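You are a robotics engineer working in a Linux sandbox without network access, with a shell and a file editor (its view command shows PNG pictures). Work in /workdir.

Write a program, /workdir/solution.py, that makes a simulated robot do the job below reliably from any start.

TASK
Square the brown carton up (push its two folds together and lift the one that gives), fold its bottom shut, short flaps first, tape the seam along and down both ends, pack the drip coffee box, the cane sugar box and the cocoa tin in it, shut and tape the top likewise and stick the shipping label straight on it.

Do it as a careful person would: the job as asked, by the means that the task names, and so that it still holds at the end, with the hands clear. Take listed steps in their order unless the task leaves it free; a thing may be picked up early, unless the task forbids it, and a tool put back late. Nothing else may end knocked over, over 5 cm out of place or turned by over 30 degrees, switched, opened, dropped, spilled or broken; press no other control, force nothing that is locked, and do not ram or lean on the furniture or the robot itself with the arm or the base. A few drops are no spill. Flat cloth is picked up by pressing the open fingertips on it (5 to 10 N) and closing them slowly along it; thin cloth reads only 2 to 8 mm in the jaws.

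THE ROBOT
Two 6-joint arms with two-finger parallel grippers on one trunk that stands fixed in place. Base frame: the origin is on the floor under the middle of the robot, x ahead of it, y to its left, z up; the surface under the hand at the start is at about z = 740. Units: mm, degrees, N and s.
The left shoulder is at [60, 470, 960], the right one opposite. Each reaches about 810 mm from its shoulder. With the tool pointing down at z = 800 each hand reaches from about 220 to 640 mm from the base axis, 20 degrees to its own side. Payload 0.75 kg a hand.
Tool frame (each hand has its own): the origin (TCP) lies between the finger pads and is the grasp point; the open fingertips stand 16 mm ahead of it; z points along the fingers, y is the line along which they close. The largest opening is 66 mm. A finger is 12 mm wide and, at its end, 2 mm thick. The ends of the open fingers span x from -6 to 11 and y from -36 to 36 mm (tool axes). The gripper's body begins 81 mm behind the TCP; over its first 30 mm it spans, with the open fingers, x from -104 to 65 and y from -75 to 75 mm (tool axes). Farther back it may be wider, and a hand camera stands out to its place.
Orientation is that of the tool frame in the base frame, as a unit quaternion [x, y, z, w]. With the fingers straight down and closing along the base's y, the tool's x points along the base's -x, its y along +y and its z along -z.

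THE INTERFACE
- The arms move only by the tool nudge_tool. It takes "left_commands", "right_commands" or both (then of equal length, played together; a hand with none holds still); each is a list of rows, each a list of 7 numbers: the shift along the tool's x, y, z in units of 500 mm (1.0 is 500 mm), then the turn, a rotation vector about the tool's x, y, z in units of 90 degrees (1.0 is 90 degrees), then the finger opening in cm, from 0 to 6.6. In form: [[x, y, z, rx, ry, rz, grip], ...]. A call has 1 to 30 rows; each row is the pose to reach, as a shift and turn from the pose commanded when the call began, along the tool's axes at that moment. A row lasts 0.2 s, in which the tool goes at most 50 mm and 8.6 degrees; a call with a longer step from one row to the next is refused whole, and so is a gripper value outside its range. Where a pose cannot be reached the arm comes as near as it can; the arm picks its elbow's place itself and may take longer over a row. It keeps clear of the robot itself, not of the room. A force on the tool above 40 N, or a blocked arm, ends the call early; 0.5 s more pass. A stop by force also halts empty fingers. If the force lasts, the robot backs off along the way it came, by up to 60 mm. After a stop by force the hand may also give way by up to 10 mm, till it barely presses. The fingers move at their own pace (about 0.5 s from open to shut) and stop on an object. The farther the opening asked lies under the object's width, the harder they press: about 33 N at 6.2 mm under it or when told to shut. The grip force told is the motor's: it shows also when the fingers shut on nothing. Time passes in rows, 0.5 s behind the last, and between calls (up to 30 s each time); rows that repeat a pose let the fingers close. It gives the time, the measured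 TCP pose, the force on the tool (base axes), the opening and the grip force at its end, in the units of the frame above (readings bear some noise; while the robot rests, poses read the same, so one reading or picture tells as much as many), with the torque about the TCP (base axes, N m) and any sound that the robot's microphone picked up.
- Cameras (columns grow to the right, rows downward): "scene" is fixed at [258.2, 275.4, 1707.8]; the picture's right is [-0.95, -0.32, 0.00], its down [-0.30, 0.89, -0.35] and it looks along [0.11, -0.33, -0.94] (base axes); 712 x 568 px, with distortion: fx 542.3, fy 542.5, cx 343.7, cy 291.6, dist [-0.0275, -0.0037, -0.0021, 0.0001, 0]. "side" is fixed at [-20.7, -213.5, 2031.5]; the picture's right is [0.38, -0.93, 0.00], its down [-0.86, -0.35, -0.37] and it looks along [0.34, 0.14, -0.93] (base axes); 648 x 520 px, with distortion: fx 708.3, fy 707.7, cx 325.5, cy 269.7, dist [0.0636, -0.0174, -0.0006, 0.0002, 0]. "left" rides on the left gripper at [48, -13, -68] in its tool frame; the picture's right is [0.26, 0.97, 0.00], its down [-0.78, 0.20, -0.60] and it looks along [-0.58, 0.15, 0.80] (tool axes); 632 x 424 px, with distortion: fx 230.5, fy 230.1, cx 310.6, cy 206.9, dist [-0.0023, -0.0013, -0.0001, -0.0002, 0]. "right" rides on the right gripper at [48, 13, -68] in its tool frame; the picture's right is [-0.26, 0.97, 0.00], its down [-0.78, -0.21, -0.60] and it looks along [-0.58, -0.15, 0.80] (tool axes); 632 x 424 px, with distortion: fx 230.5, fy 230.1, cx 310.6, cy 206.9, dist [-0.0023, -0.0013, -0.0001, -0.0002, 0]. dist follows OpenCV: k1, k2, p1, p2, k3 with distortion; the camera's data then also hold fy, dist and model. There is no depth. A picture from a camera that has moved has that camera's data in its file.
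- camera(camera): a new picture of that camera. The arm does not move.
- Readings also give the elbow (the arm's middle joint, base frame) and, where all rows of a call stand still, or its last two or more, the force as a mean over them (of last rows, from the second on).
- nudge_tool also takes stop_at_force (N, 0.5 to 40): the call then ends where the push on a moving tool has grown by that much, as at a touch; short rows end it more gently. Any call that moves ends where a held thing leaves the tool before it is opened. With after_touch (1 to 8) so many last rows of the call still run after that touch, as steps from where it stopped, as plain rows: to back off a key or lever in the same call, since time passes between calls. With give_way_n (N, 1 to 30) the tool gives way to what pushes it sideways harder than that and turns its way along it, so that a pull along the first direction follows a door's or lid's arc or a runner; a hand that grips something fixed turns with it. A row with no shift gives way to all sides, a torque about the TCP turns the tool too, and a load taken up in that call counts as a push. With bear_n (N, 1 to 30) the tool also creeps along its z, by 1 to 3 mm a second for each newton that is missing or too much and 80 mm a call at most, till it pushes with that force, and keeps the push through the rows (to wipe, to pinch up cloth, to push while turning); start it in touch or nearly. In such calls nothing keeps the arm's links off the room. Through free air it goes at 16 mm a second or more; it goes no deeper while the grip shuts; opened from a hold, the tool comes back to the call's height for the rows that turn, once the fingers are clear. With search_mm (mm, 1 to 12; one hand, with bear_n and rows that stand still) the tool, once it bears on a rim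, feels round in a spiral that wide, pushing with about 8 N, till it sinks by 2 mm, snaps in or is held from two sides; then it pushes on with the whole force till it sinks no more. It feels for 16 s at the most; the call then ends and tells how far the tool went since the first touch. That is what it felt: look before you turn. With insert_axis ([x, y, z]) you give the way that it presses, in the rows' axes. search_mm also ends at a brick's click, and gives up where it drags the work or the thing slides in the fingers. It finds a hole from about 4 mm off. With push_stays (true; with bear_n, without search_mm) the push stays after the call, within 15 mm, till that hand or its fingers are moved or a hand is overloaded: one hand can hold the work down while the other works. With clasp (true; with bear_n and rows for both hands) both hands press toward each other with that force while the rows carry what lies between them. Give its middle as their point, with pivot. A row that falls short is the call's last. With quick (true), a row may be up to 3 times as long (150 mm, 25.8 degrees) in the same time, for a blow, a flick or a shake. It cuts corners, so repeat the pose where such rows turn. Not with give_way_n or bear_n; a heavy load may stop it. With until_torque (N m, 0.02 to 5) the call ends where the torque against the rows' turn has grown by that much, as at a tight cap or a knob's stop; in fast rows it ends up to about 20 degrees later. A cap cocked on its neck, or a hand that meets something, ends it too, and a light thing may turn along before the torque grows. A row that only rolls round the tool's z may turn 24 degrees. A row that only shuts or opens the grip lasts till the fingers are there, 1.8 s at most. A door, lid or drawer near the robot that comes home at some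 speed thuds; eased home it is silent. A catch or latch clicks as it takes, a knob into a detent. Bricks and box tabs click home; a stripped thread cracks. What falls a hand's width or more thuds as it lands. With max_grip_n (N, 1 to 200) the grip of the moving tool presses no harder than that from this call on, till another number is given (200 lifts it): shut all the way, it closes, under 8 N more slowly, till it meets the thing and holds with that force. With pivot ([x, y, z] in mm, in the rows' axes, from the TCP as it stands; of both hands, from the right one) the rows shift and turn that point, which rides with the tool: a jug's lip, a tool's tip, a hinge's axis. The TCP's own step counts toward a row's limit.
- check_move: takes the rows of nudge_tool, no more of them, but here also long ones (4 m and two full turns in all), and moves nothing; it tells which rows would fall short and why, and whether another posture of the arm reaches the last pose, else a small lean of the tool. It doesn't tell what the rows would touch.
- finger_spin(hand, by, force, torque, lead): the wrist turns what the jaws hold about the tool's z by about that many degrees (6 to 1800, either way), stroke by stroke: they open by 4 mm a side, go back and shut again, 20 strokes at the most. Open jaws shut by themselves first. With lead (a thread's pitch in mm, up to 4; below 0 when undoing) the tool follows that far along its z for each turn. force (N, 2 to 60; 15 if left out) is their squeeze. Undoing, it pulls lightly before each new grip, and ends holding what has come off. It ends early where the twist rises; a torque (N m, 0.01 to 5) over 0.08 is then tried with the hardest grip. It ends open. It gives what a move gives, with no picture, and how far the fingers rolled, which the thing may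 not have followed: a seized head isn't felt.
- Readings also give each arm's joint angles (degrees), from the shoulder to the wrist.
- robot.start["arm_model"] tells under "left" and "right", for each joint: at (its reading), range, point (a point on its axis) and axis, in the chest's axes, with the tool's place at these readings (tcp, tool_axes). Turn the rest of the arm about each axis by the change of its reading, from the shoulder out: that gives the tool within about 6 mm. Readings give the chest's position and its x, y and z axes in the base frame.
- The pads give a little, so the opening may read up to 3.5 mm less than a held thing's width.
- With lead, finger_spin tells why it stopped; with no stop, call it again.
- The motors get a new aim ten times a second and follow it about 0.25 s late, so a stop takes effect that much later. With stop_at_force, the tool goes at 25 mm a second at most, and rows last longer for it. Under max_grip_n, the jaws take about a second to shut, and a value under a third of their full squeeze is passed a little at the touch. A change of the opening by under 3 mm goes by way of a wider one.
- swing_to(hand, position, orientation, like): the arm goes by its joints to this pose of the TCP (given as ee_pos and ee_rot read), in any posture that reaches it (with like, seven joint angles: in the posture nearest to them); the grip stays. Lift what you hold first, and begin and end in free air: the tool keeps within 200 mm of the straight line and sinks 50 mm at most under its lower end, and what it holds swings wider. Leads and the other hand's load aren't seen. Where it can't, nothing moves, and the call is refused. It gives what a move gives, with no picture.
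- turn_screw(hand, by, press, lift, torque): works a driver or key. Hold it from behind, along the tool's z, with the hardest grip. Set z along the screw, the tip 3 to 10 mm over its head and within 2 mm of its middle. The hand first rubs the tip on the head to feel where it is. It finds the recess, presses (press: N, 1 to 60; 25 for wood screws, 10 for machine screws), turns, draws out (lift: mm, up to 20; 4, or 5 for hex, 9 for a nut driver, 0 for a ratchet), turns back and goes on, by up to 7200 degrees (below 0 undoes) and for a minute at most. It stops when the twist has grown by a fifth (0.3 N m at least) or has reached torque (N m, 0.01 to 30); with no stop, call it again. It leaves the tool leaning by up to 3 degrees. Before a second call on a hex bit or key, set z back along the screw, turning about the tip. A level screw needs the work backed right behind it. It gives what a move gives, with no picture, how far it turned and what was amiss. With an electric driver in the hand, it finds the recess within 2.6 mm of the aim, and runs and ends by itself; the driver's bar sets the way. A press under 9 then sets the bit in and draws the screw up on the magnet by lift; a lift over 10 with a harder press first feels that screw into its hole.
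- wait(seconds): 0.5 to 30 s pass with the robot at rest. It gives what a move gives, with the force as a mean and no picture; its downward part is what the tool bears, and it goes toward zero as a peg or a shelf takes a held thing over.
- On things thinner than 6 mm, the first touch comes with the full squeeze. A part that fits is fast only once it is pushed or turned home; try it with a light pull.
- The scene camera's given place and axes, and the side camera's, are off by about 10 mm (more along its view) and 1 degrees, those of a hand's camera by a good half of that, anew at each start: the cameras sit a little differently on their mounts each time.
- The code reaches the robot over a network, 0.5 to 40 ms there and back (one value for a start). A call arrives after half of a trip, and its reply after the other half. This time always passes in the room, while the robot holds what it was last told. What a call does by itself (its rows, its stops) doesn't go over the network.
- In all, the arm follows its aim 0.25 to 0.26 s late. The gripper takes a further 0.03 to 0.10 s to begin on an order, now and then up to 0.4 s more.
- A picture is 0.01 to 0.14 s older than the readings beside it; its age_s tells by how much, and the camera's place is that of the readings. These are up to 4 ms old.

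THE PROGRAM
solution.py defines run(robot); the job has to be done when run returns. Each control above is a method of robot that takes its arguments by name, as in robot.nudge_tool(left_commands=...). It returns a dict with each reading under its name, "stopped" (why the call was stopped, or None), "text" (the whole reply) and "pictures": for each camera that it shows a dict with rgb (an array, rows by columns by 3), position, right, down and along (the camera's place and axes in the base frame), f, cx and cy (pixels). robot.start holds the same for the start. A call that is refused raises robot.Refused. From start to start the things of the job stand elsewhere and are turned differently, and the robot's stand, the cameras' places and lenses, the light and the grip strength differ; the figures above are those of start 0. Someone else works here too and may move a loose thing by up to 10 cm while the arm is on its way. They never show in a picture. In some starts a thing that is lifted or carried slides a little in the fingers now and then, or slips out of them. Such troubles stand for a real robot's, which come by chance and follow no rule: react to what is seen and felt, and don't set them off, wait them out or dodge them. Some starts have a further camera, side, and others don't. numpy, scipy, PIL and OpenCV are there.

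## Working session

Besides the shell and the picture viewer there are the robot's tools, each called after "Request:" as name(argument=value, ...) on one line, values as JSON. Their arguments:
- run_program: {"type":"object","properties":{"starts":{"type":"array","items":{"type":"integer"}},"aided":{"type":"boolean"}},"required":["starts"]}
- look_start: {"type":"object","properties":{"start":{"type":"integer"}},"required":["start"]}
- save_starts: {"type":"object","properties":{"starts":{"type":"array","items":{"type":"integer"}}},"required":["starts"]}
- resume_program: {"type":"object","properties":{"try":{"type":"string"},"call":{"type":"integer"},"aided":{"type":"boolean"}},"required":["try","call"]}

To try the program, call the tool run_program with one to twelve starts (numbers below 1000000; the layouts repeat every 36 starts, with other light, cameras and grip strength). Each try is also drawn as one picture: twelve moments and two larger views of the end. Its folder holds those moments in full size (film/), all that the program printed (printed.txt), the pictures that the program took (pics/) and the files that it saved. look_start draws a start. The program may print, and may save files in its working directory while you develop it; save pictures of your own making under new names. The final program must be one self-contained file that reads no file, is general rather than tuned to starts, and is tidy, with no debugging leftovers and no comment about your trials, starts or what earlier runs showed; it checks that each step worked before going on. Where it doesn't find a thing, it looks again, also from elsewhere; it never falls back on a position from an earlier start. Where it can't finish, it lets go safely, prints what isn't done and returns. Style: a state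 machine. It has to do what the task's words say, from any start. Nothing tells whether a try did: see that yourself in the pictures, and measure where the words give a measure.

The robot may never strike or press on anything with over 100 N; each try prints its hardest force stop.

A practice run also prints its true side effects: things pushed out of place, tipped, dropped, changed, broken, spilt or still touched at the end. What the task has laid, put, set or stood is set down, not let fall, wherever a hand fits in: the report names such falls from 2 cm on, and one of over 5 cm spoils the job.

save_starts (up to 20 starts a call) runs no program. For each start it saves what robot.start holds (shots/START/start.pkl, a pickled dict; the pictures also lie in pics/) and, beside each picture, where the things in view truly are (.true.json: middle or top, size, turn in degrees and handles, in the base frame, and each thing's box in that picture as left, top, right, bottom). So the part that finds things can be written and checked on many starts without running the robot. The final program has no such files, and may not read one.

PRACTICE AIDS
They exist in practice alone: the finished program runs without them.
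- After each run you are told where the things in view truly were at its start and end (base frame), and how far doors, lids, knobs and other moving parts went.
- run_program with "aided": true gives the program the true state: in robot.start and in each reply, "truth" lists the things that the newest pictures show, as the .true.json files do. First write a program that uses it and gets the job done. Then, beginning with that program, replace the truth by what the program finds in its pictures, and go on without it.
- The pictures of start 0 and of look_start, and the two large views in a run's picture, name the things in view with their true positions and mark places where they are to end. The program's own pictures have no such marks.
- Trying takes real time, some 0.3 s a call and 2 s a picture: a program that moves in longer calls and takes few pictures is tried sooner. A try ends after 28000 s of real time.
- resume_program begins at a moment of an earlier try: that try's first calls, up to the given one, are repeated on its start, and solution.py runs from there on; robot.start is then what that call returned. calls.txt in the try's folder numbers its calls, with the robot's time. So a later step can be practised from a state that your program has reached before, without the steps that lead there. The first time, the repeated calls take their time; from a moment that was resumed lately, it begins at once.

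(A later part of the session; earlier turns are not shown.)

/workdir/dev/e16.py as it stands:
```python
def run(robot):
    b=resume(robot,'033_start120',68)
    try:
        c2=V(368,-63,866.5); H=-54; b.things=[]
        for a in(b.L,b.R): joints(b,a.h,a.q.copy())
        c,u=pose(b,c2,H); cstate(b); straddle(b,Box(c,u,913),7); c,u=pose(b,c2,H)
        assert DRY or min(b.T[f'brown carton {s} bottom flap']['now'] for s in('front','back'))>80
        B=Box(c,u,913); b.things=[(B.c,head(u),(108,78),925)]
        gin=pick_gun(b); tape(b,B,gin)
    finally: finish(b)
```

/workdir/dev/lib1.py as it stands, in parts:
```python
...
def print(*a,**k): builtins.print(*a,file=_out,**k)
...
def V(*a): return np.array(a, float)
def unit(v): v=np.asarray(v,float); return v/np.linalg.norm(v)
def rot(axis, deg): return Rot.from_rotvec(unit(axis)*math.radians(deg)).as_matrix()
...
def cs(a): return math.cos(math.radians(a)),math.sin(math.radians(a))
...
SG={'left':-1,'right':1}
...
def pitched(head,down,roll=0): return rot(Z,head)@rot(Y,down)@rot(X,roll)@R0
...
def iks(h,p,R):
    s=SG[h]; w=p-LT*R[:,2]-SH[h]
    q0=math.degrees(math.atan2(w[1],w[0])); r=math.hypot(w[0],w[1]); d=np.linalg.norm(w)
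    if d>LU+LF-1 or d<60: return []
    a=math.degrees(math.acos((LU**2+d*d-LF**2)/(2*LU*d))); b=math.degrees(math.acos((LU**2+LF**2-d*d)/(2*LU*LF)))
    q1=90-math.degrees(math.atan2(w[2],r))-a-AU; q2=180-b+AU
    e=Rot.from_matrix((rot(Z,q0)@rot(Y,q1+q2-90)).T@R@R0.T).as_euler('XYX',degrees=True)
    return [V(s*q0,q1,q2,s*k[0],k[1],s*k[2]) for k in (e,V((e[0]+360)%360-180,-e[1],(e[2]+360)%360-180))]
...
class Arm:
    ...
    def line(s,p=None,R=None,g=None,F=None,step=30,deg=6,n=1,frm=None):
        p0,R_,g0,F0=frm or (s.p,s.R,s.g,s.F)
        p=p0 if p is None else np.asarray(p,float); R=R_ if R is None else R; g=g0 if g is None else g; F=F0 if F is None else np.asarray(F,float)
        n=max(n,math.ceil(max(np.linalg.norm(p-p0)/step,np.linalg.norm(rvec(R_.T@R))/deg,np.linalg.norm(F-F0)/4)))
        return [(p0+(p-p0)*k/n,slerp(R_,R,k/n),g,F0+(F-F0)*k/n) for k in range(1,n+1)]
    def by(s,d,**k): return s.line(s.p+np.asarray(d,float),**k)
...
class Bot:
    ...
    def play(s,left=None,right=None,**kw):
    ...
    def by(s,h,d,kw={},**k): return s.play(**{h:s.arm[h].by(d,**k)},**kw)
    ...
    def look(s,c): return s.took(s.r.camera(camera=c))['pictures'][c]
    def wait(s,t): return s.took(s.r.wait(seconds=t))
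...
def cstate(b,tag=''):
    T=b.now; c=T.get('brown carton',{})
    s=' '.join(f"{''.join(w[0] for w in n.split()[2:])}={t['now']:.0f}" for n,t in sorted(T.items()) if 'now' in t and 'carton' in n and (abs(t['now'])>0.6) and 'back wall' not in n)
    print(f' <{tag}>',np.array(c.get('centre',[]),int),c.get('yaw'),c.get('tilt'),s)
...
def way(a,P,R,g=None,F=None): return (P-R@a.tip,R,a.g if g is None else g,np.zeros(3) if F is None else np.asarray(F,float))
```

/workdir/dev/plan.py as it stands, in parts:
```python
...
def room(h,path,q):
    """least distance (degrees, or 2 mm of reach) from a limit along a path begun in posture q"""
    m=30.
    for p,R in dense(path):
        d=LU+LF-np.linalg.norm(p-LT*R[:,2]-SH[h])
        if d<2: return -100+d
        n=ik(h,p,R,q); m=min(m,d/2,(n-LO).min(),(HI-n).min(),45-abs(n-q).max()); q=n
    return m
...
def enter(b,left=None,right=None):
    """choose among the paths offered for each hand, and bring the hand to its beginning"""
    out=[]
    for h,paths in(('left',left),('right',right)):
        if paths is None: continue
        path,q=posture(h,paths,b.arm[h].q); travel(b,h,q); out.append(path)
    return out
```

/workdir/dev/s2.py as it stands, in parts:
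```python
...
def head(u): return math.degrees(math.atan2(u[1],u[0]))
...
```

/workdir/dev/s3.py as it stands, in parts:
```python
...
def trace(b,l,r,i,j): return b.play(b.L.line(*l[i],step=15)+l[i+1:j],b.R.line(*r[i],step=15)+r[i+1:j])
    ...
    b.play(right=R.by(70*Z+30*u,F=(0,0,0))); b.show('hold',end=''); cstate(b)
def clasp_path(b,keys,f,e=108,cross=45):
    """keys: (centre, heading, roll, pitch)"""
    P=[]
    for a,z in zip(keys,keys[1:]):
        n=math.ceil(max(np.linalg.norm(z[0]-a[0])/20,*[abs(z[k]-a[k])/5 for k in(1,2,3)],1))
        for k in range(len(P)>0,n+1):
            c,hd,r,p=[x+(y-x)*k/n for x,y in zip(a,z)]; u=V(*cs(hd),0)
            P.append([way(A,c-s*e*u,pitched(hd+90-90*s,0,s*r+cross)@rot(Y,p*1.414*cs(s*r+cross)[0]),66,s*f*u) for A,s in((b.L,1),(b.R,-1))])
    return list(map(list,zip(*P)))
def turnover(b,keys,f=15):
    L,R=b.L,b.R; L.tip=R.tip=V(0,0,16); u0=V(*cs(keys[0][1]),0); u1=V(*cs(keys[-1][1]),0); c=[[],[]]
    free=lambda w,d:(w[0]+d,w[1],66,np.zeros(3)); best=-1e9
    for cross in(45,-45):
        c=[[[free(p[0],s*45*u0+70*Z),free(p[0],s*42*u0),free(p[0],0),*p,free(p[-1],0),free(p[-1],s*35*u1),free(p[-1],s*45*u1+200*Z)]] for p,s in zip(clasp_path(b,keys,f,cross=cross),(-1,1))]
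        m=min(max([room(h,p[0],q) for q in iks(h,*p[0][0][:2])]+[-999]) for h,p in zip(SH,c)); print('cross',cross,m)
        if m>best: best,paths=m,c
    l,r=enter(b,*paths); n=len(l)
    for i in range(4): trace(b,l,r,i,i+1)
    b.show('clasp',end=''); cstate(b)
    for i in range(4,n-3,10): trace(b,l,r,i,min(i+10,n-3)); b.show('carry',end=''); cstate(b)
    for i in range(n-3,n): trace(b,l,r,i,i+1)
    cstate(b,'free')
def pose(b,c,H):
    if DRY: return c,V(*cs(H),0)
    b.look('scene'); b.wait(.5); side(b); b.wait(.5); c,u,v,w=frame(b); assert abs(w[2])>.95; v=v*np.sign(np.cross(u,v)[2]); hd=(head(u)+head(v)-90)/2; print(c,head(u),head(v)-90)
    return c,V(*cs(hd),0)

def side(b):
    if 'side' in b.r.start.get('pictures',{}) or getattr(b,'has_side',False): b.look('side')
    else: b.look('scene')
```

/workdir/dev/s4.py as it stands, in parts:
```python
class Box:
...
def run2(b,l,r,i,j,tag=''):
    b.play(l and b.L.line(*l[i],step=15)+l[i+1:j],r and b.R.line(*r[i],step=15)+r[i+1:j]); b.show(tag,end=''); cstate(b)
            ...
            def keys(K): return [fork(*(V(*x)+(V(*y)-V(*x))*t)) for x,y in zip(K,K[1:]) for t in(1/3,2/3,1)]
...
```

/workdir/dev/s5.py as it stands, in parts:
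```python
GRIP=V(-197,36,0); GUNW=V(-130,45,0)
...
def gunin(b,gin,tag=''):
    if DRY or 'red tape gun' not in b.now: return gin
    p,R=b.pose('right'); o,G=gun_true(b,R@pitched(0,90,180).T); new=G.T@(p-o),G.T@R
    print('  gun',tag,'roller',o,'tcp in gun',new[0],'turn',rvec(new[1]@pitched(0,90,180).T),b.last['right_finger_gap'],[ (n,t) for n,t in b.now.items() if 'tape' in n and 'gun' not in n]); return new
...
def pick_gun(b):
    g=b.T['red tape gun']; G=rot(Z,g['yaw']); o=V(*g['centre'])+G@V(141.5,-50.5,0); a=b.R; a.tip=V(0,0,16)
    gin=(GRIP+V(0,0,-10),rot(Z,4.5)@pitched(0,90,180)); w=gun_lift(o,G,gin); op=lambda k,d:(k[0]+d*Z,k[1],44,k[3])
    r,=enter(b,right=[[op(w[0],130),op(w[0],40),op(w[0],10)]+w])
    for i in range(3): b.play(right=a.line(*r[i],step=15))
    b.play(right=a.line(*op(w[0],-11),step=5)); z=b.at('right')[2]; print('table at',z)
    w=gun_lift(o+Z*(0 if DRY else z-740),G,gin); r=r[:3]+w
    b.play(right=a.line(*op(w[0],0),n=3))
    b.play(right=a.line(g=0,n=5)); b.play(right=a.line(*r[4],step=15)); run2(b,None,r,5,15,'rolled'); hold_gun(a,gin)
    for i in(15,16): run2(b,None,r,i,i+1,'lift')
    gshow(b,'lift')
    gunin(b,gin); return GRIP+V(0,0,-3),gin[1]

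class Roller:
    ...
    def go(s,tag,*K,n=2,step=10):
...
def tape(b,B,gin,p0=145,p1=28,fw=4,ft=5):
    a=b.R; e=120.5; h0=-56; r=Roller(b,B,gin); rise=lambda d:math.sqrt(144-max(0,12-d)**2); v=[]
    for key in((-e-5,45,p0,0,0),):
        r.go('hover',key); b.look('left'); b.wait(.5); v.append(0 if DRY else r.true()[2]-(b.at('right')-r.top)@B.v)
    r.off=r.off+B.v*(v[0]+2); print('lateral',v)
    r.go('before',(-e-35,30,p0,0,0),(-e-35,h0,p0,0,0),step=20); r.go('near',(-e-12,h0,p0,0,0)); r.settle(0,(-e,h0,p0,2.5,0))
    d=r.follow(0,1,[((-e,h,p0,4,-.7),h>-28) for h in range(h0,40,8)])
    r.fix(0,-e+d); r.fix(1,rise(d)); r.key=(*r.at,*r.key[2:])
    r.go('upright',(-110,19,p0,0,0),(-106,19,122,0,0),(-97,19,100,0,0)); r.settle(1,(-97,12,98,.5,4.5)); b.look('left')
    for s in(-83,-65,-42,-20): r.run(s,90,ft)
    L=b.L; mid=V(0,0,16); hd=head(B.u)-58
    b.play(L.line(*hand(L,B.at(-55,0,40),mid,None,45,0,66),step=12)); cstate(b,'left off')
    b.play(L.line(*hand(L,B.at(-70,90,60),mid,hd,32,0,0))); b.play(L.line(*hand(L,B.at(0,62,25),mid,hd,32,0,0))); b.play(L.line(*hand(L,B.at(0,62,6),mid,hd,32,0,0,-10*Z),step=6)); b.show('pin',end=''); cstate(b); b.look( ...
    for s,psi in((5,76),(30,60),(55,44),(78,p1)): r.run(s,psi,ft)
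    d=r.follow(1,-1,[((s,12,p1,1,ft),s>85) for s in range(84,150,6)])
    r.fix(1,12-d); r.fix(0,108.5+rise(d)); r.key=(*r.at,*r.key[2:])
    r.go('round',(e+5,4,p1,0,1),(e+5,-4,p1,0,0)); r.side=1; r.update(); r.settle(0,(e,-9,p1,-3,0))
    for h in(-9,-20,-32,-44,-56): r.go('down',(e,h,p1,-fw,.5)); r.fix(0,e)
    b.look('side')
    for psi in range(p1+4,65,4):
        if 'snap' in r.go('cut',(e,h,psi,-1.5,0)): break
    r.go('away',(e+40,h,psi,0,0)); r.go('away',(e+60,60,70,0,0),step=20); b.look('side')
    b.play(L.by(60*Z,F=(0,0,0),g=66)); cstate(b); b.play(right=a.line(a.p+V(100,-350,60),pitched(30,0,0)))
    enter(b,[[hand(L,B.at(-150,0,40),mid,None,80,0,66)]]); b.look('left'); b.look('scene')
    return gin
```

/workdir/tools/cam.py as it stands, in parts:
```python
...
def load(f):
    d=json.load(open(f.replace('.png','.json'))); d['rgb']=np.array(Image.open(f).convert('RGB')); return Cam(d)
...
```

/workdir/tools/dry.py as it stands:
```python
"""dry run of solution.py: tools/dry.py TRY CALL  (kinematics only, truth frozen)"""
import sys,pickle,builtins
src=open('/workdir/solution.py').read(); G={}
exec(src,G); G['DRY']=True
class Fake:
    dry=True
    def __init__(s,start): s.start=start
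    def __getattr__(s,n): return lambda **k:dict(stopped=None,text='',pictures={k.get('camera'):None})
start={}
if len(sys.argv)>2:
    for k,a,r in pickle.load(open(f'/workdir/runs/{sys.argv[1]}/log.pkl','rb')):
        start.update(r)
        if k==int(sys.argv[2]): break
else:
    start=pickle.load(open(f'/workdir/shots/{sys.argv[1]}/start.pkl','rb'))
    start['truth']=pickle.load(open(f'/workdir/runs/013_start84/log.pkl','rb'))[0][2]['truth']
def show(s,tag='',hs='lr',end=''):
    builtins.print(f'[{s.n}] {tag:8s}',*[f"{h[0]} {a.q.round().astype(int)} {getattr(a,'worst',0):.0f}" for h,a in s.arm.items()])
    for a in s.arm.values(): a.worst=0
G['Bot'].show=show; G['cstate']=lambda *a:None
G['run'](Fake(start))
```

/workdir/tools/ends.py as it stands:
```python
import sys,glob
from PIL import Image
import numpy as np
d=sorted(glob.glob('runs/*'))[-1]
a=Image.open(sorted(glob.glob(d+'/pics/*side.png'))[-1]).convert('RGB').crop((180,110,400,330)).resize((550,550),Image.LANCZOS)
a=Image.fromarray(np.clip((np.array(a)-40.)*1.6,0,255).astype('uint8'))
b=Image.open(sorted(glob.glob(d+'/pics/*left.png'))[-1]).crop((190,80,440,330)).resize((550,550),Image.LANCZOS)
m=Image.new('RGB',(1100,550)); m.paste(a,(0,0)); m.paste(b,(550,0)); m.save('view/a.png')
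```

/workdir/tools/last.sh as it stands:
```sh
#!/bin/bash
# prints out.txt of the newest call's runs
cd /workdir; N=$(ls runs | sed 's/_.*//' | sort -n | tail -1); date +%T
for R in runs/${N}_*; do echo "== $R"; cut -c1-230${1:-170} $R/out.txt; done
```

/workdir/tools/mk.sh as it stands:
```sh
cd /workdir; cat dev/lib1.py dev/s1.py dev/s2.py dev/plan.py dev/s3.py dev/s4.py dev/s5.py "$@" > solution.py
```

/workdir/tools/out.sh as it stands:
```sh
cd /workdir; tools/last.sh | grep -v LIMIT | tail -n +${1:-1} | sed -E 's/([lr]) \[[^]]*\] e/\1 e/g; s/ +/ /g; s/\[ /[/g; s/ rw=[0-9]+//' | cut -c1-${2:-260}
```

Request:
resume_program(try="033_start120", call=68, aided=true)

```text
start 120: the program ran to its end; ended at 235 s after 93 calls; force stops 0; side effects: mo gun is still touched; picture: runs/043_start120/film.png
truly, at the start (base frame, mm): brown carton middle [433.0, -47.0, 742.0], turned -90.0 degrees; drip coffee box middle [317.0, 152.0, 761.0], turned -160.0 degrees; brown carton inside top [388.0, -47.0, 818.0], turned -90.0 degrees; cane sugar box middle [403.0, 263.0, 755.0], turned -139.0 degrees; cocoa tin middle [599.0, 94.0, 760.0], turned 92.0 degrees; shipping label middle [531.0, 258.0, 815.0], turned -90.0 degrees; brown carton front bottom flap middle [344.0, -47.0, 742.0], turned to 0.0 degrees (shut 90.0, open 0.0); brown carton left bottom flap middle [348.0, -17.0, 748.0], turned to 0.0 degrees (shut 90.0, open 0.0); brown carton back bottom flap middle [344.0, -197.0, 751.0], turned to 0.0 degrees (shut 90.0, open 0.0); brown carton left wall middle [433.0, -17.0, 748.0], turned to 2.0 degrees (shut 90.0, open 0.0); brown carton back wall middle [433.0, -197.0, 751.0], turned to 178.0 degrees (shut 90.0, open 0.0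); brown carton left top flap middle [518.0, -17.0, 748.0], turned to 0.0 degrees (shut 90.0, open 0.0); brown carton front top flap middle [522.0, -47.0, 742.0], turned to 0.0 degrees (shut 90.0, open 0.0); brown carton back top flap middle [522.0, -197.0, 751.0], turned to 0.0 degrees (shut 90.0, open 0.0); label feeder middle [564.0, 258.0, 777.0], turned -90.0 degrees
truly, at the end (base frame, mm): brown carton middle [303.0, -102.0, 866.0], turned -55.0 degrees; drip coffee box middle [317.0, 152.0, 761.0], turned -160.0 degrees; brown carton inside top [366.0, -58.0, 911.0], turned -55.0 degrees; cane sugar box middle [403.0, 263.0, 755.0], turned -139.0 degrees; cocoa tin middle [599.0, 94.0, 760.0], turned 92.0 degrees; shipping label middle [531.0, 258.0, 815.0], turned -90.0 degrees; red tape gun middle [347.0, -239.0, 1169.0], turned 86.0 degrees; brown carton left bottom flap middle [327.0, -3.0, 913.0], turned to 89.9 degrees (shut 90.0, open 0.0); brown carton left wall middle [306.0, 29.0, 866.0], turned to 89.4 degrees (shut 90.0, open 0.0); brown carton front bottom flap middle [334.0, -80.0, 917.0], turned to 90.2 degrees (shut 90.0, open 0.0); brown carton back bottom flap middle [399.0, -38.0, 917.0], turned to 90.3 degrees (shut 90.0, open 0.0); brown carton left top flap middle [306.0, 29.0, 782.0], turned to -0.0 degrees (shut 90.0, open 0.0); brown carton back wall middle [430.0, -16.0, 866.0], turned to 90.6 degrees (shut 90.0, open 0.0); brown carton right bottom flap middle [406.0, -115.0, 913.0], turned to 89.9 degrees (shut 90.0, open 0.0); brown carton front top flap middle [303.0, -102.0, 778.0], turned to 0.5 degrees (shut 90.0, open 0.0); brown carton back top flap middle [429.0, -16.0, 778.0], turned to 1.3 degrees (shut 90.0, open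 0.0)
truly, parts that move: brown carton front bottom flap turns from 90 (shut) to 0 (open) degrees: 0 at the start, 0 to 90.3 on the way, 90.2 at the end; brown carton left bottom flap turns from 90 (shut) to 0 (open) degrees: 0 at the start, 0 to 90 on the way, 89.9 at the end; brown carton back bottom flap turns from 90 (shut) to 0 (open) degrees: 0 at the start, 0 to 90.3 on the way, 90.3 at the end; brown carton left wall turns from 90 (shut) to 0 (open) degrees: 2 at the start, 2 to 89.4 on the way, 89.4 at the end; brown carton back wall turns from 90 (shut) to 0 (open) degrees: 178 at the start, 90.6 to 178 on the way, 90.6 at the end; brown carton left top flap turns from 90 (shut) to 0 (open) degrees: 0 at the start, 0 to 0 on the way, -0 at the end; brown carton front top flap turns from 90 (shut) to 0 (open) degrees: 0 at the start, 0 to 1.7 on the way, 0.5 at the end; brown carton back top flap turns from 90 (shut) to 0 (open) degrees: 0 at the start, -0.7 to 1.3 on the way, 1.3 at the end
```

```bash
cd /workdir; tools/out.sh 19 100 | cut -c1-100; python3 tools/ends.py
```

```text
101 settle true -127 -61 v -4 psi 145 est -111 -56 want -120 -56 145 2 0 M -0.22 pry 0.0
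102 settle true -120 -60 v -4 psi 145 est -115 -55 want -120 -56 145 2 0 M -0.29 pry 0.0
103 settle true -122 -62 v -3 psi 145 est -120 -55 want -120 -56 145 2 0 M -0.39 pry 0.0
104 roll true -121 -62 v -2 psi 144 est -120 -54 want -120 -56 145 4 -1 M -0.55 pry 0.0
105 roll true -121 -57 v -5 psi 144 est -119 -48 want -120 -48 145 4 -1 M -0.79 pry 0.0
106 roll true -120 -48 v -6 psi 144 est -120 -39 want -120 -40 145 4 -1 M -0.72 pry 0.0
107 roll true -121 -43 v -7 psi 144 est -121 -33 want -120 -32 145 4 -1 M -0.74 pry 0.0 rip
108 roll true -121 -38 v -8 psi 143 est -120 -27 want -120 -24 145 4 -1 M -0.81 pry 0.0 rip
109 roll true -121 -27 v -4 psi 143 est -120 -16 want -120 -16 145 4 -1 M -0.75 pry 0.0
110 roll true -121 -17 v -4 psi 143 est -121 -6 want -120 -8 145 4 -1 M -0.68 pry 0.0 rip
111 roll true -121 -13 v -4 psi 142 est -123 -5 want -120 0 145 4 -1 M -0.78 pry -2.5
112 roll true -116 5 v -5 psi 145 est -115 12 want -120 8 145 4 -1 M -0.15 pry -2.5
113 upright true -88 19 v 0 psi 102 est -89 23 want -97 19 100 0 0 M 0.04 pry 0.0
114 settle true -95 12 v 2 psi 99 est -98 16 want -97 12 98 0 4 M 0.41 pry 0.0 rip
115 settle true -93 13 v 1 psi 99 est -97 12 want -97 12 98 0 4 M 0.29 pry 0.0
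117 run true -76 12 v 1 psi 91 est -83 12 want -83 12 90 0 5 M 0.21 pry 0.0 rip
118 run true -61 11 v -2 psi 91 est -66 12 want -65 12 90 0 5 M 0.21 pry 0.0
119 run true -36 12 v -0 psi 91 est -43 12 want -42 12 90 0 5 M 0.16 pry 0.0 rip
120 run true -13 12 v 1 psi 91 est -20 12 want -20 12 90 0 5 M 0.21 pry 0.0 rip
 <left off> [302 -102 866] -55.0 90 bbf=90 fbf=90 lbf=90 lw=89 rbf=90
[124] pin l e[-2.4 -5.6 10.2] F[0 1 20] r e[-0.5 3.1 -0.3] F[0 -2 -1] <> [302 -102 866] -55.0 90 bbf
126 run true 12 12 v 1 psi 77 est 6 12 want 5 12 76 0 5 M 0.03 pry 0.0 rip
127 run true 36 12 v 2 psi 61 est 30 12 want 30 12 60 0 5 M -0.18 pry 0.0 rip
128 run true 58 13 v 4 psi 44 est 54 10 want 55 12 44 0 5 M -0.36 pry 0.0 rip
129 run true 83 11 v 7 psi 28 est 78 10 want 78 12 28 0 5 M -0.53 pry 0.0 rip
130 roll true 88 12 v 7 psi 28 est 85 11 want 84 12 28 1 5 M -0.52 pry 0.0
131 roll true 95 12 v 6 psi 28 est 91 12 want 90 12 28 1 5 M -0.65 pry 0.0 rip
132 roll true 101 11 v 5 psi 28 est 96 12 want 96 12 28 1 5 M -0.58 pry 0.0
133 roll true 107 11 v 6 psi 28 est 103 11 want 102 12 28 1 5 M -0.58 pry 0.0
134 roll true 124 -0 v -2 psi 29 est 119 2 want 108 12 28 1 5 M 0.32 pry 0.0
135 round true 132 -6 v 7 psi 29 est 128 -2 want 126 -4 28 0 0 M 0.31 pry -0.3
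136 settle true 125 -14 v 6 psi 29 est 118 -7 want 120 -9 28 -3 0 M 0.62 pry 0.0
137 settle true 124 -13 v 6 psi 30 est 120 -7 want 120 -9 28 -3 0 M 0.59 pry 0.0
138 down true 125 -18 v 5 psi 31 est 119 -8 want 120 -9 28 -4 0 M 0.70 pry 0.0
139 down true 124 -31 v 2 psi 31 est 125 -29 want 120 -20 28 -4 0 M 0.69 pry 3.2
140 down true 124 -42 v -1 psi 30 est 121 -39 want 120 -32 28 -4 0 M 0.75 pry 5.2 rip
141 down true 124 -48 v -4 psi 29 est 120 -45 want 120 -44 28 -4 0 M 0.72 pry 5.5
142 down true 124 -61 v -5 psi 29 est 121 -57 want 120 -56 28 -4 0 M 0.78 pry 5.8
144 cut true 124 -59 v -3 psi 33 est 121 -55 want 120 -56 32 -2 0 M 0.48 pry 5.8
145 cut true 124 -61 v -4 psi 37 est 121 -56 want 120 -56 36 -2 0 M 0.57 pry 5.8
146 cut true 124 -62 v -4 psi 41 est 121 -57 want 120 -56 40 -2 0 M 0.45 pry 5.8
147 cut true 125 -62 v -5 psi 45 est 121 -57 want 120 -56 44 -2 0 M 0.63 pry 5.8
148 cut true 125 -63 v -6 psi 49 est 121 -57 want 120 -56 48 -2 0 M 0.49 pry 5.8
149 cut true 127 -61 v -6 psi 53 est 123 -55 want 120 -56 52 -2 0 M 0.40 pry 5.8
150 cut true 132 -59 v -6 psi 58 est 127 -53 want 120 -56 56 -2 0 M 0.54 pry 5.8
151 cut true 133 -56 v -8 psi 61 est 129 -50 want 120 -56 60 -2 0 M 0.48 pry 5.8
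152 cut true 137 -54 v -8 psi 66 est 132 -47 want 120 -56 64 -2 0 M 0.58 pry 5.8
153 away true 167 -59 v -8 psi 66 est 160 -53 want 160 -56 64 0 0 M 0.29 pry 5.8
154 away true 190 58 v -1 psi 71 est 183 63 want 180 60 70 0 0 M 0.22 pry 5.8 snap
 <> [303 -102 866] -55.0 90 bbf=90 btf=1 fbf=90 lbf=90 lw=89 rbf=90
calls 161 t 234.6
```

View /workdir/view/a.png

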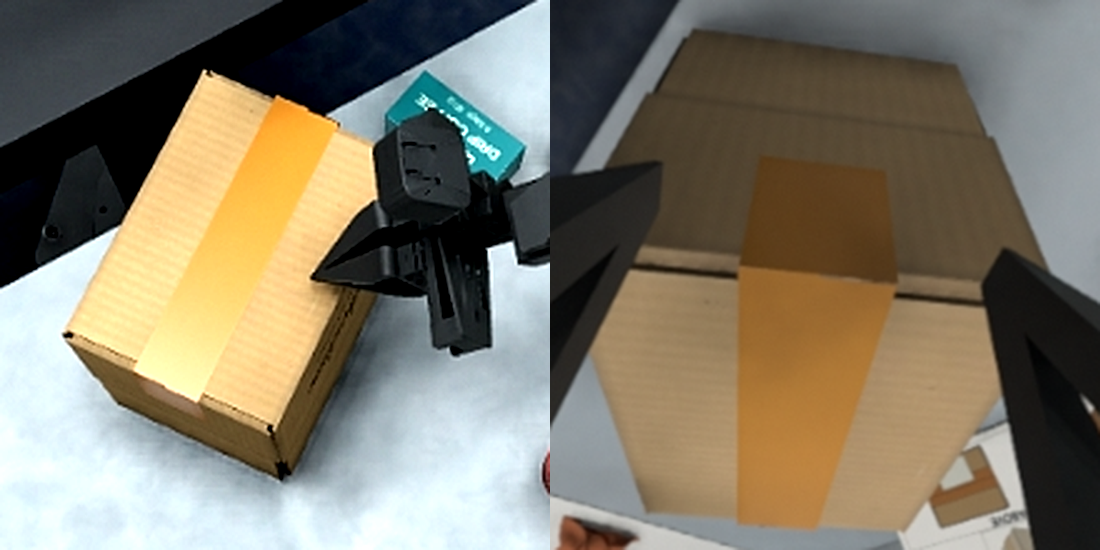

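```bash
cd /workdir; for r in 035 036 037; do echo == $r; grep -B3 -A1 -i snap runs/${r}_start120/out.txt | cut -c1-150; done; python3 - <<'E'
import pickle
L=pickle.load(open('runs/043_start120/log.pkl','rb'))
for n,a,r in L:
    if n in(154,140): print(r['text'][-700:])
E
```

```text
== 035
   SOUND heard: rip, rip
[113] end l [416.9 -30.4 929.3] e[-1.  -5.5 10.3] F[ 2 -1 20] r [319.1   6.7 937.3] e[ 4.5 -4.2  6.8] F[ 0 -6  3] <> [ 301 -103  866] -55.0 90 bbf=90 
     roller s,v,h [70.7  4.  11.7] psi 40 side -0 want (90, 12, 45, 0, 5) gap 22.8 [-0.62, -0.49, 0.0]
   SOUND heard: rip, snap, rip
[115] over l [416.8 -30.5 929.3] e[-1.  -5.5 10.3] F[ 1 -1 20] r [302.9  29.2 900.8] e[ 6.3 -6.3  2.3] F[-2 10 -5] <> [ 301 -103  866] -55.0 90 bbf=90
--
     roller s,v,h [163.7  -9.4 -59. ] psi 79 side -1 want (120.5, -68, 72, -4, 0) gap 22.8 [0.66, 0.4, -0.1]
[122] away l [416.7 -30.5 929.3] e[-1.1 -5.5 10.3] F[ 2 -1 20] r [270.6  66.6 855.8] e[-2.3 -1.1  5.3] F[-1 -7 -4] <> [ 301 -103  866] -55.0 90 bbf=90
     roller s,v,h [182.2  -5.  -84.2] psi 66 side -2 want (160.5, -68, 60, 0, 0) gap 22.9 [0.23, 0.1, 0.07]
   SOUND heard: snap
[124] away l [416.7 -30.5 929.3] e[-1.1 -5.5 10.3] F[ 2 -1 20] r [274.3  64.  981.9] e[ 1.4 -3.8  3.4] F[ 0  1 -6] <> [ 301 -103  866] -55.0 90 bbf=90
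== 036
135 cut 78 -56 -11 psi 27 want 121 -52 F 6 0 M -0.51 25.0 
136 cut 76 -59 -18 psi 32 want 120 -52 F 5 -1 M -0.36 25.0 
137 cut 76 -61 -19 psi 35 want 121 -53 F 5 0 M -0.36 24.6 
138 cut 77 -63 -27 psi 41 want 120 -54 F 4 -2 M -0.31 24.2 snap
139 cut 79 -70 -30 psi 45 want 120 -54 F 4 -2 M -0.20 24.1 
== 037
106 top -96 18 14 psi 104 want -100 21 F -1 0 M 0.20 22.0 
107 top -89 19 13 psi 104 want -100 12 F -2 8 M 0.68 22.2 
109 half -31 14 12 psi 104 want -53 12 F -2 4 M 0.70 22.5 
110 half 10 10 11 psi 102 want -15 12 F -3 4 M 0.54 22.5 snap
 <left off> [ 302 -104  866] -55.0 90 bbf=90 fbf=90 ftf=1 lbf=90 lw=89 rbf=90 rw=89
--
126 down 121 11 -71 psi 38 want 120 -27 F 5 -2 M 0.99 25.1 
127 down 121 12 -90 psi 39 want 120 -44 F 4 -2 M 0.95 25.1 
128 down 121 10 -98 psi 39 want 120 -52 F 7 -2 M 1.00 25.1 
130 cut 123 11 -97 psi 42 want 120 -52 F 10 -6 M 0.58 25.1 snap
131 cut 127 9 -93 psi 45 want 120 -52 F 11 -4 M 0.42 25.1 
force: [0.0, -0.5, 20.1]
left_ft_torque: [-0.14, 0.07, -0.04]
left_finger_gap: 0.0
left_gripper_force: 21.9
left_joint angles: [37.7, 44.2, 0.0, 64.4, 64.2, 67.2, -99.4]
left_elbow: [260.2, 316.4, 1129.2]
right_ee_pos: [201.0, 172.1, 1007.5]
right_ee_rot: [-0.565, 0.428, -0.207, 0.674]
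right_contact_force: [-1.5, 1.1, -2.5]
right_ft_torque: [0.59, 0.47, -0.04]
right_finger_gap: 22.6
right_gripper_force: 28.2
right_joint angles: [92.3, 44.4, 0.0, 70.0, 75.0, -59.7, -131.5]
right_elbow: [50.9, -216.9, 1133.9]
right joints allow a turn about the tool's z of: [300.0, -40.0]
chest position: [-0.2, 0.5, 960.2]
chest axes: [[1.0, 0.0, 0.0003], [0.0, 1.0, -0.0001], [-0.0003, 0.0001, 1.0]]
heard: rip
contact_force: [0.8, 0.1, 20.1]
left_ft_torque: [-0.16, 0.07, -0.01]
left_finger_gap: 0.0
left_gripper_force: 22.3
left_joint angles: [37.7, 44.2, 0.0, 64.4, 64.2, 67.1, -99.5]
left_elbow: [260.2, 316.4, 1129.2]
right_ee_pos: [235.3, 124.5, 1177.8]
right_ee_rot: [-0.389, 0.588, 0.042, 0.707]
right_contact_force: [-0.2, 0.7, -6.2]
right_ft_torque: [0.22, 0.07, -0.02]
right_finger_gap: 22.8
right_gripper_force: 27.8
right_joint angles: [88.2, 24.1, 0.0, 72.1, 84.8, -51.6, -112.1]
right_elbow: [65.6, -292.8, 1210.3]
right joints allow a turn about the tool's z of: [280.0, -60.0]
chest position: [-0.1, 0.4, 960.2]
chest axes: [[1.0, 0.0, 0.0002], [0.0, 1.0, 0.0], [-0.0002, 0.0, 1.0]]
heard: snap
```

```bash
cd /workdir; cat tools/layout.py | head -50; ls view; cat shots/0/pics/*scene.true.json | head -c 1800
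```

```text
import json,glob,numpy as np,cv2,math
def things(s):
    T={}
    for f in glob.glob(f'/workdir/shots/{s}/pics/*.true.json'):
        d=json.load(open(f))
        for t in (d['things'] if isinstance(d,dict) else d): T.setdefault(t['name'],t)
    return T
if __name__=='__main__':
    k=.24; W,H=int(1300*k),int(700*k); im=np.full((H*6,W*6,3),255,np.uint8)
    for s in range(36):
        T=things(s); o=np.array([(s%6)*W,(s//6)*H])
        px=lambda p:(o+np.array([(550-p[1])*k,(830-p[0])*k])).astype(int)
        def rect(c,yaw,a,b,col,th=1):
            u=np.array([math.cos(math.radians(yaw)),math.sin(math.radians(yaw))]); v=np.array([-u[1],u[0]]); c=np.array(c[:2])
            cv2.polylines(im,[np.array([px(c+u*i*a/2+v*j*b/2) for i,j in((-1,-1),(1,-1),(1,1),(-1,1))])],True,col,th); return u
        cv2.rectangle(im,tuple(o),tuple(o+[W,H]),(200,200,200))
        for x in(200,400,600): cv2.line(im,tuple(px((x,550))),tuple(px((x,-750))),(230,230,230))
        for y in(-400,-200,0,200): cv2.line(im,tuple(px((130,y))),tuple(px((830,y))),(230,230,230) if y else (160,160,160))
        w=T['brown carton inside']; yaw=w['yaw']; u=np.array([math.cos(math.radians(yaw)),math.sin(math.radians(yaw))]); c=np.array(w['top'][:2])+44*np.array([-u[1],u[0]])
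        rect(c+75*u,yaw,360,251,(40,110,170),2)
        for n,col in(('drip coffee box',(130,130,0)),('cane sugar box',(0,190,220)),('cocoa tin',(0,0,220)),('label feeder',(0,0,0)),('red tape gun',(0,0,160))):
            if n in T: t=T[n]; rect(t['centre'],t['yaw'],*t['size'][:2],col,2)
        for n,t in T.items():
            if 'carton' not in n and n not in('drip coffee box','cane sugar box','cocoa tin','label feeder','red tape gun','shipping label') and 'size' in t and 'centre' in t: rect(t['centre'],t['yaw'],*t['size'][:2],(0,160,0))
        cv2.putText(im,str(s),tuple(o+[3,14]),0,.5,(0,0,0))
    cv2.imwrite('/workdir/view/m.png',im)
a.png
b.png
c.png
m.png
{"time_s": 0.0, "things": [{"name": "brown carton", "centre": [401.0, -126.0, 742.0], "size": [210.0, 101.0, 4.0], "yaw": -89.0, "tilt": 0, "foot_top_z": [740.0, 743.0], "box": [295, 243, 371, 314]}, {"name": "drip coffee box", "centre": [382.0, 290.0, 761.0], "size": [105.0, 52.0, 42.0], "yaw": -33.0, "tilt": 0, "foot_top_z": [740.0, 782.0], "box": [234, 445, 298, 507]}, {"name": "brown carton inside", "top": [357.0, -127.0, 818.0], "size": [198.0, 138.0], "yaw": -89.0}, {"name": "cane sugar box", "centre": [322.0, 65.0, 755.0], "size": [108.0, 42.0, 30.0], "yaw": 114.0, "tilt": 0, "foot_top_z": [740.0, 770.0], "box": [331, 327, 359, 391]}, {"name": "cocoa tin", "centre": [432.0, 86.0, 760.0], "size": [54.0, 54.0, 40.0], "yaw": 63.0, "tilt": 0, "foot_top_z": [740.0, 780.0]}, {"name": "shipping label", "centre": [509.0, 271.0, 815.0], "size": [64.0, 100.0, 0.0], "yaw": -101.0, "tilt": 0, "foot_top_z": [814.0, 816.0], "box": [157, 397, 231, 464]}, {"name": "label feeder", "centre": [541.0, 265.0, 777.0], "size": [120.0, 118.0, 75.0], "yaw": -101.0, "tilt": 0, "foot_top_z": [740.0, 815.0], "box": [128, 372, 232,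 470]}, {"name": "brown carton back wall", "centre": [404.0, -276.0, 751.0], "moves": "turns", "axis": [-1.0, -0.02, 0.0], "pivot": [406.0, -381.0, 749.0], "now": 178.0, "shut_open": [90.0, 0.0], "box": [322, 142, 402, 243]}, {"name": "brown carton left wall", "centre": [401.0, -96.0, 748.0], "moves": "turns", "axis": [-1.0, -0.02, 0.0], "pivot": [402.0, -171.0, 749.0], "now": 2.0, "shut_open": [90.0, 0.0], "box": [298, 228, 369, 313]}, {"name": "brown carton front bottom flap", "centre": [313.0, -127.0, 742.0], "handles": [[282.0, -94.0, 742.0]], "moves": "turns", "axis": [-0.02, 1.0, 0.0], "pivot": [351.0, -127.0, 742.0], "now": 0.0, "shut_open": [90.0, 0.0], "bo
```

```bash
cd /workdir; python3 tools/layout.py
```

```text
(no output)
```

View /workdir/view/m.png

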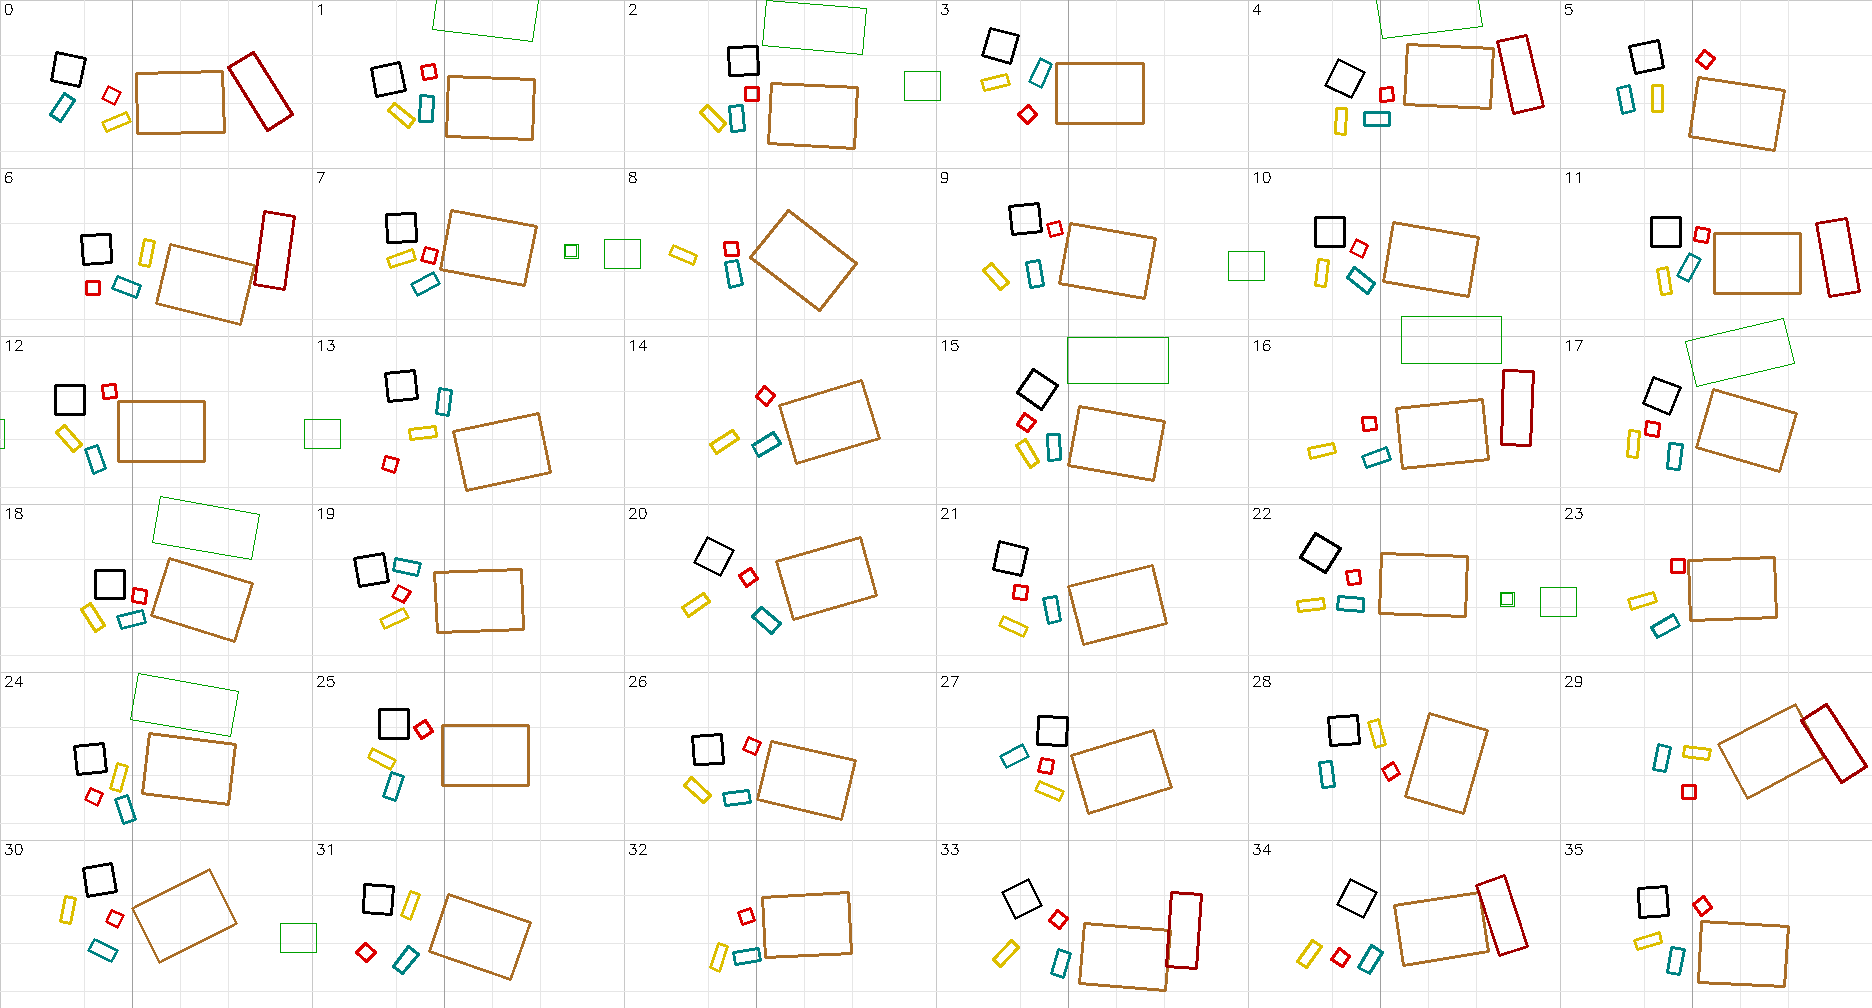

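```bash
cd /workdir; python3 - <<'E'
s=open('dev/s5.py').read()
i=s.index("    b.look('side')\n    for psi in range(p1+4")
s=s[:i]+'''    for psi in range(p1+6,60,6):
        if 'snap' in r.go('cut',(e,h,psi,-4,0)): break
    else:
        r.go('span',(e+5,h,p1,0,0),(e+5,h-24,p1,0,0)); h-=24
        for psi in range(p1+6,60,6):
            if 'snap' in r.go('cut',(e,h,psi,-2,0)): break
    r.go('away',(e+40,h,psi,0,0)); r.go('away',(e+50,70,70,0,0),step=20)
    b.play(L.by(60*Z,F=(0,0,0),g=66)); cstate(b)
def put_gun(b,w):
    a=b.R; b.play(right=a.line(a.p+V(150,-350,0),pitched(30,0,0))); w=w[::-1]; b.play(right=a.line(*w[0])); run2(b,None,w,1,2,'down'); a.load=None; a.tip=V(0,0,16)
    run2(b,None,w,2,13,'laid'); run2(b,None,w,13,14,'back'); b.play(right=a.line(g=44,n=4)); b.play(right=a.by(130*Z))
'''
s=s.replace("gunin(b,gin); return GRIP+V(0,0,-3),gin[1]","gunin(b,gin); return (GRIP+V(0,0,-3),gin[1]),w")
open('dev/s5.py','w').write(s)
s=open('dev/e16.py').read()
s=s.replace("gin=pick_gun(b); tape(b,B,gin)","""print(b.T['red tape gun']); gin,w=pick_gun(b); tape(b,B,gin); put_gun(b,w); b.look('right'); b.wait(.5); print(b.T['red tape gun'])
        c,u=pose(b,c2,H); hd=head(u); c3=V(385,-70,795)
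        turnover(b,[(c,hd,0,15),(c+55*Z,hd,0,10),(c3*V(1,1,0)+921*Z,-56,180,10),(c3-Z,-56,180,30)]); b.look('scene'); side(b); b.wait(.5); cstate(b)""")
open('dev/e16.py','w').write(s)
s=open('dev/s3.py').read()
s=s.replace("for cross in(45,-45):","for cross in(45,-45,135,-135):")
open('dev/s3.py','w').write(s)
E
tools/mk.sh dev/e16.py; python3 tools/dry.py 033_start120 68 2>&1| grep -i -E 'limit|room|clear|error|Trace|cross' | head -20
```

```text
cross 45 -98.72051968944527
cross -45 -15.892562301122382
cross 135 -30.710187982306707
cross -135 -98.72051968944527
NO ROOM right -16.668557443095363 [  10.6   42.4   81.  -107.   -96.2    8.3]
LIMIT right [  15.8   52.6   72.6 -101.7 -106.   -36.9]
LIMIT right [  15.9   53.4   70.9 -102.1 -106.9  -41.1]
LIMIT right [  16.1   54.    69.3 -102.7 -107.8  -45.4]
LIMIT right [  16.2   54.5   67.8 -103.4 -108.5  -49.7]
LIMIT right [  16.3   54.9   66.4 -104.2 -109.   -54. ]
LIMIT right [  16.4   55.1   65.2 -105.1 -109.4  -58.3]
LIMIT right [  16.5   55.2   64.3 -106.  -109.5  -62.8]
LIMIT right [  16.6   55.1   63.6 -106.9 -109.5  -67.3]
LIMIT right [  16.6   54.8   63.2 -107.9 -109.2  -72. ]
LIMIT right [  16.7   54.3   63.1 -108.8 -108.8  -76.8]
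LIMIT right [  16.6   53.7   63.4 -109.7 -108.1  -81.6]
LIMIT right [  16.6   53.    63.9 -110.6 -107.3  -86.6]
LIMIT right [  16.6   52.2   64.7 -111.3 -106.3  -91.7]
LIMIT right [  16.5   51.3   65.8 -111.8 -105.1  -96.9]
LIMIT right [  13.8   45.7   83.5 -104.   -92.7 -176.1]
```

```bash
cd /workdir; python3 - <<'E'
s=open('dev/s3.py').read()
i=s.index('def clasp_path'); j=s.index('def pose(b,c,H)')
s=s[:i]+'''def clasp_path(a,keys,f,r0,e=108):
    """keys: (centre, heading, turn, pitch)"""
    P=[]; s=-SG[a.h]
    for y,z in zip(keys,keys[1:]):
        n=math.ceil(max(np.linalg.norm(z[0]-y[0])/20,*[abs(z[k]-y[k])/5 for k in(1,2,3)],1))
        for k in range(len(P)>0,n+1):
            c,hd,r,p=[x+(w-x)*k/n for x,w in zip(y,z)]; u=s*V(*cs(hd),0); co=cs(s*r+r0)[0]
            P.append(way(a,c-e*u,pitched(head(u),0,s*r+r0)@rot(Y,p*co/max(co*co,.5)),66,f*u))
    u0,u1=(unit(P[k][3]) for k in(0,-1)); free=lambda w,d:(w[0]+d,w[1],66,np.zeros(3))
    return [free(P[0],-45*u0+70*Z),free(P[0],-42*u0),free(P[0],0),*P,free(P[-1],0),free(P[-1],-35*u1),free(P[-1],-45*u1+200*Z)]
def spare(h,path): return max([room(h,path,q) for q in iks(h,*path[0][:2])]+[-999])
def turnover(b,options,f=15):
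    """options: (keys, rolls the left hand may begin with, rolls for the right)"""
    L,R=b.L,b.R; L.tip=R.tip=V(0,0,16); best=-1e9
    for keys,*rolls in options:
        c=[max(((spare(a.h,p),r0,p) for r0 in rs for p in[clasp_path(a,keys,f,r0)]),key=lambda x:x[0]) for a,rs in zip((L,R),rolls)]
        m=min(c[0][0],c[1][0]); print('cross',[(round(x[0]),x[1]) for x in c])
        if m>best: best,paths=m,[[x[2]] for x in c]
    l,r=enter(b,*paths); n=len(l)
    for i in range(4): trace(b,l,r,i,i+1)
    b.show('clasp',end=''); cstate(b)
    for i in range(4,n-3,10): trace(b,l,r,i,min(i+10,n-3)); b.show('carry',end=''); cstate(b)
    for i in range(n-3,n): trace(b,l,r,i,i+1)
    cstate(b,'free')
'''+s[j:]
open('dev/s3.py','w').write(s)
s=open('dev/e16.py').read()
s=s.replace("turnover(b,[(c,hd,0,15),(c+55*Z,hd,0,10),(c3*V(1,1,0)+921*Z,-56,180,10),(c3-Z,-56,180,30)])","rs=(-160,-135,-45,-20,0,20,45,135,160,180); turnover(b,[([(c,hd,0,15),(c+55*Z,-65,0,10),(c3*V(1,1,0)+921*Z,-65,k,10),(c3-Z,-56,k,25)],rs,rs) for k in(180,-180)])")
open('dev/e16.py','w').write(s)
E
tools/mk.sh dev/e16.py; time python3 tools/dry.py 033_start120 68 2>&1| grep -i -E 'limit|room|clear|error|Trace|cross' | head -20
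```

```text
cross [(30, -135), (16, 160)]
cross [(30, 45), (16, -20)]
real	0m5.370s
user	0m5.417s
sys	0m0.117s
```

Request:
resume_program(try="033_start120", call=68, aided=true)

```text
start 120: the program ran to its end; ended at 279 s after 113 calls; force stops 0; side effects: none; picture: runs/044_start120/film.png
truly, at the start (base frame, mm): brown carton middle [433.0, -47.0, 742.0], turned -90.0 degrees; drip coffee box middle [317.0, 152.0, 761.0], turned -160.0 degrees; brown carton inside top [388.0, -47.0, 818.0], turned -90.0 degrees; cane sugar box middle [403.0, 263.0, 755.0], turned -139.0 degrees; cocoa tin middle [599.0, 94.0, 760.0], turned 92.0 degrees; shipping label middle [531.0, 258.0, 815.0], turned -90.0 degrees; brown carton front bottom flap middle [344.0, -47.0, 742.0], turned to 0.0 degrees (shut 90.0, open 0.0); brown carton left bottom flap middle [348.0, -17.0, 748.0], turned to 0.0 degrees (shut 90.0, open 0.0); brown carton back bottom flap middle [344.0, -197.0, 751.0], turned to 0.0 degrees (shut 90.0, open 0.0); brown carton left wall middle [433.0, -17.0, 748.0], turned to 2.0 degrees (shut 90.0, open 0.0); brown carton back wall middle [433.0, -197.0, 751.0], turned to 178.0 degrees (shut 90.0, open 0.0); brown carton left top flap middle [518.0, -17.0, 748.0], turned to 0.0 degrees (shut 90.0, open 0.0); brown carton front top flap middle [522.0, -47.0, 742.0], turned to 0.0 degrees (shut 90.0, open 0.0); brown carton back top flap middle [522.0, -197.0, 751.0], turned to 0.0 degrees (shut 90.0, open 0.0); label feeder middle [564.0, 258.0, 777.0], turned -90.0 degrees
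truly, at the end (base frame, mm): brown carton middle [316.0, -112.0, 866.0], turned -48.0 degrees; drip coffee box middle [317.0, 152.0, 761.0], turned -160.0 degrees; brown carton inside top [373.0, -60.0, 911.0], turned -48.0 degrees; cane sugar box middle [403.0, 263.0, 755.0], turned -139.0 degrees; cocoa tin middle [599.0, 94.0, 760.0], turned 92.0 degrees; shipping label middle [531.0, 258.0, 815.0], turned -90.0 degrees; brown carton right bottom flap middle [420.0, -111.0, 913.0], turned to 89.9 degrees (shut 90.0, open 0.0); brown carton left bottom flap middle [327.0, -10.0, 913.0], turned to 89.9 degrees (shut 90.0, open 0.0); brown carton right wall middle [446.0, -140.0, 866.0], turned to 89.4 degrees (shut 90.0, open 0.0); brown carton left wall middle [302.0, 19.0, 866.0], turned to 89.4 degrees (shut 90.0, open 0.0); brown carton front bottom flap middle [345.0, -86.0, 917.0], turned to 90.2 degrees (shut 90.0, open 0.0); brown carton back bottom flap middle [403.0, -35.0, 917.0], turned to 90.2 degrees (shut 90.0, open 0.0); brown carton back wall middle [431.0, -10.0, 866.0], turned to 90.6 degrees (shut 90.0, open 0.0); brown carton right top flap middle [445.0, -140.0, 782.0], turned to 0.0 degrees (shut 90.0, open 0.0); brown carton left top flap middle [302.0, 19.0, 782.0], turned to -0.0 degrees (shut 90.0, open 0.0); brown carton front top flap middle [316.0, -112.0, 778.0], turned to 0.1 degrees (shut 90.0, open 0.0)
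truly, parts that move: brown carton front bottom flap turns from 90 (shut) to 0 (open) degrees: 0 at the start, 0 to 90.3 on the way, 90.2 at the end; brown carton left bottom flap turns from 90 (shut) to 0 (open) degrees: 0 at the start, 0 to 90 on the way, 89.9 at the end; brown carton back bottom flap turns from 90 (shut) to 0 (open) degrees: 0 at the start, 0 to 90.3 on the way, 90.2 at the end; brown carton left wall turns from 90 (shut) to 0 (open) degrees: 2 at the start, 2 to 89.4 on the way, 89.4 at the end; brown carton back wall turns from 90 (shut) to 0 (open) degrees: 178 at the start, 90.6 to 178 on the way, 90.6 at the end; brown carton left top flap turns from 90 (shut) to 0 (open) degrees: 0 at the start, 0 to 0 on the way, -0 at the end; brown carton front top flap turns from 90 (shut) to 0 (open) degrees: 0 at the start, 0 to 4 on the way, 0.1 at the end; brown carton back top flap turns from 90 (shut) to 0 (open) degrees: 0 at the start, -0.7 to 0.9 on the way, 0.8 at the end
```

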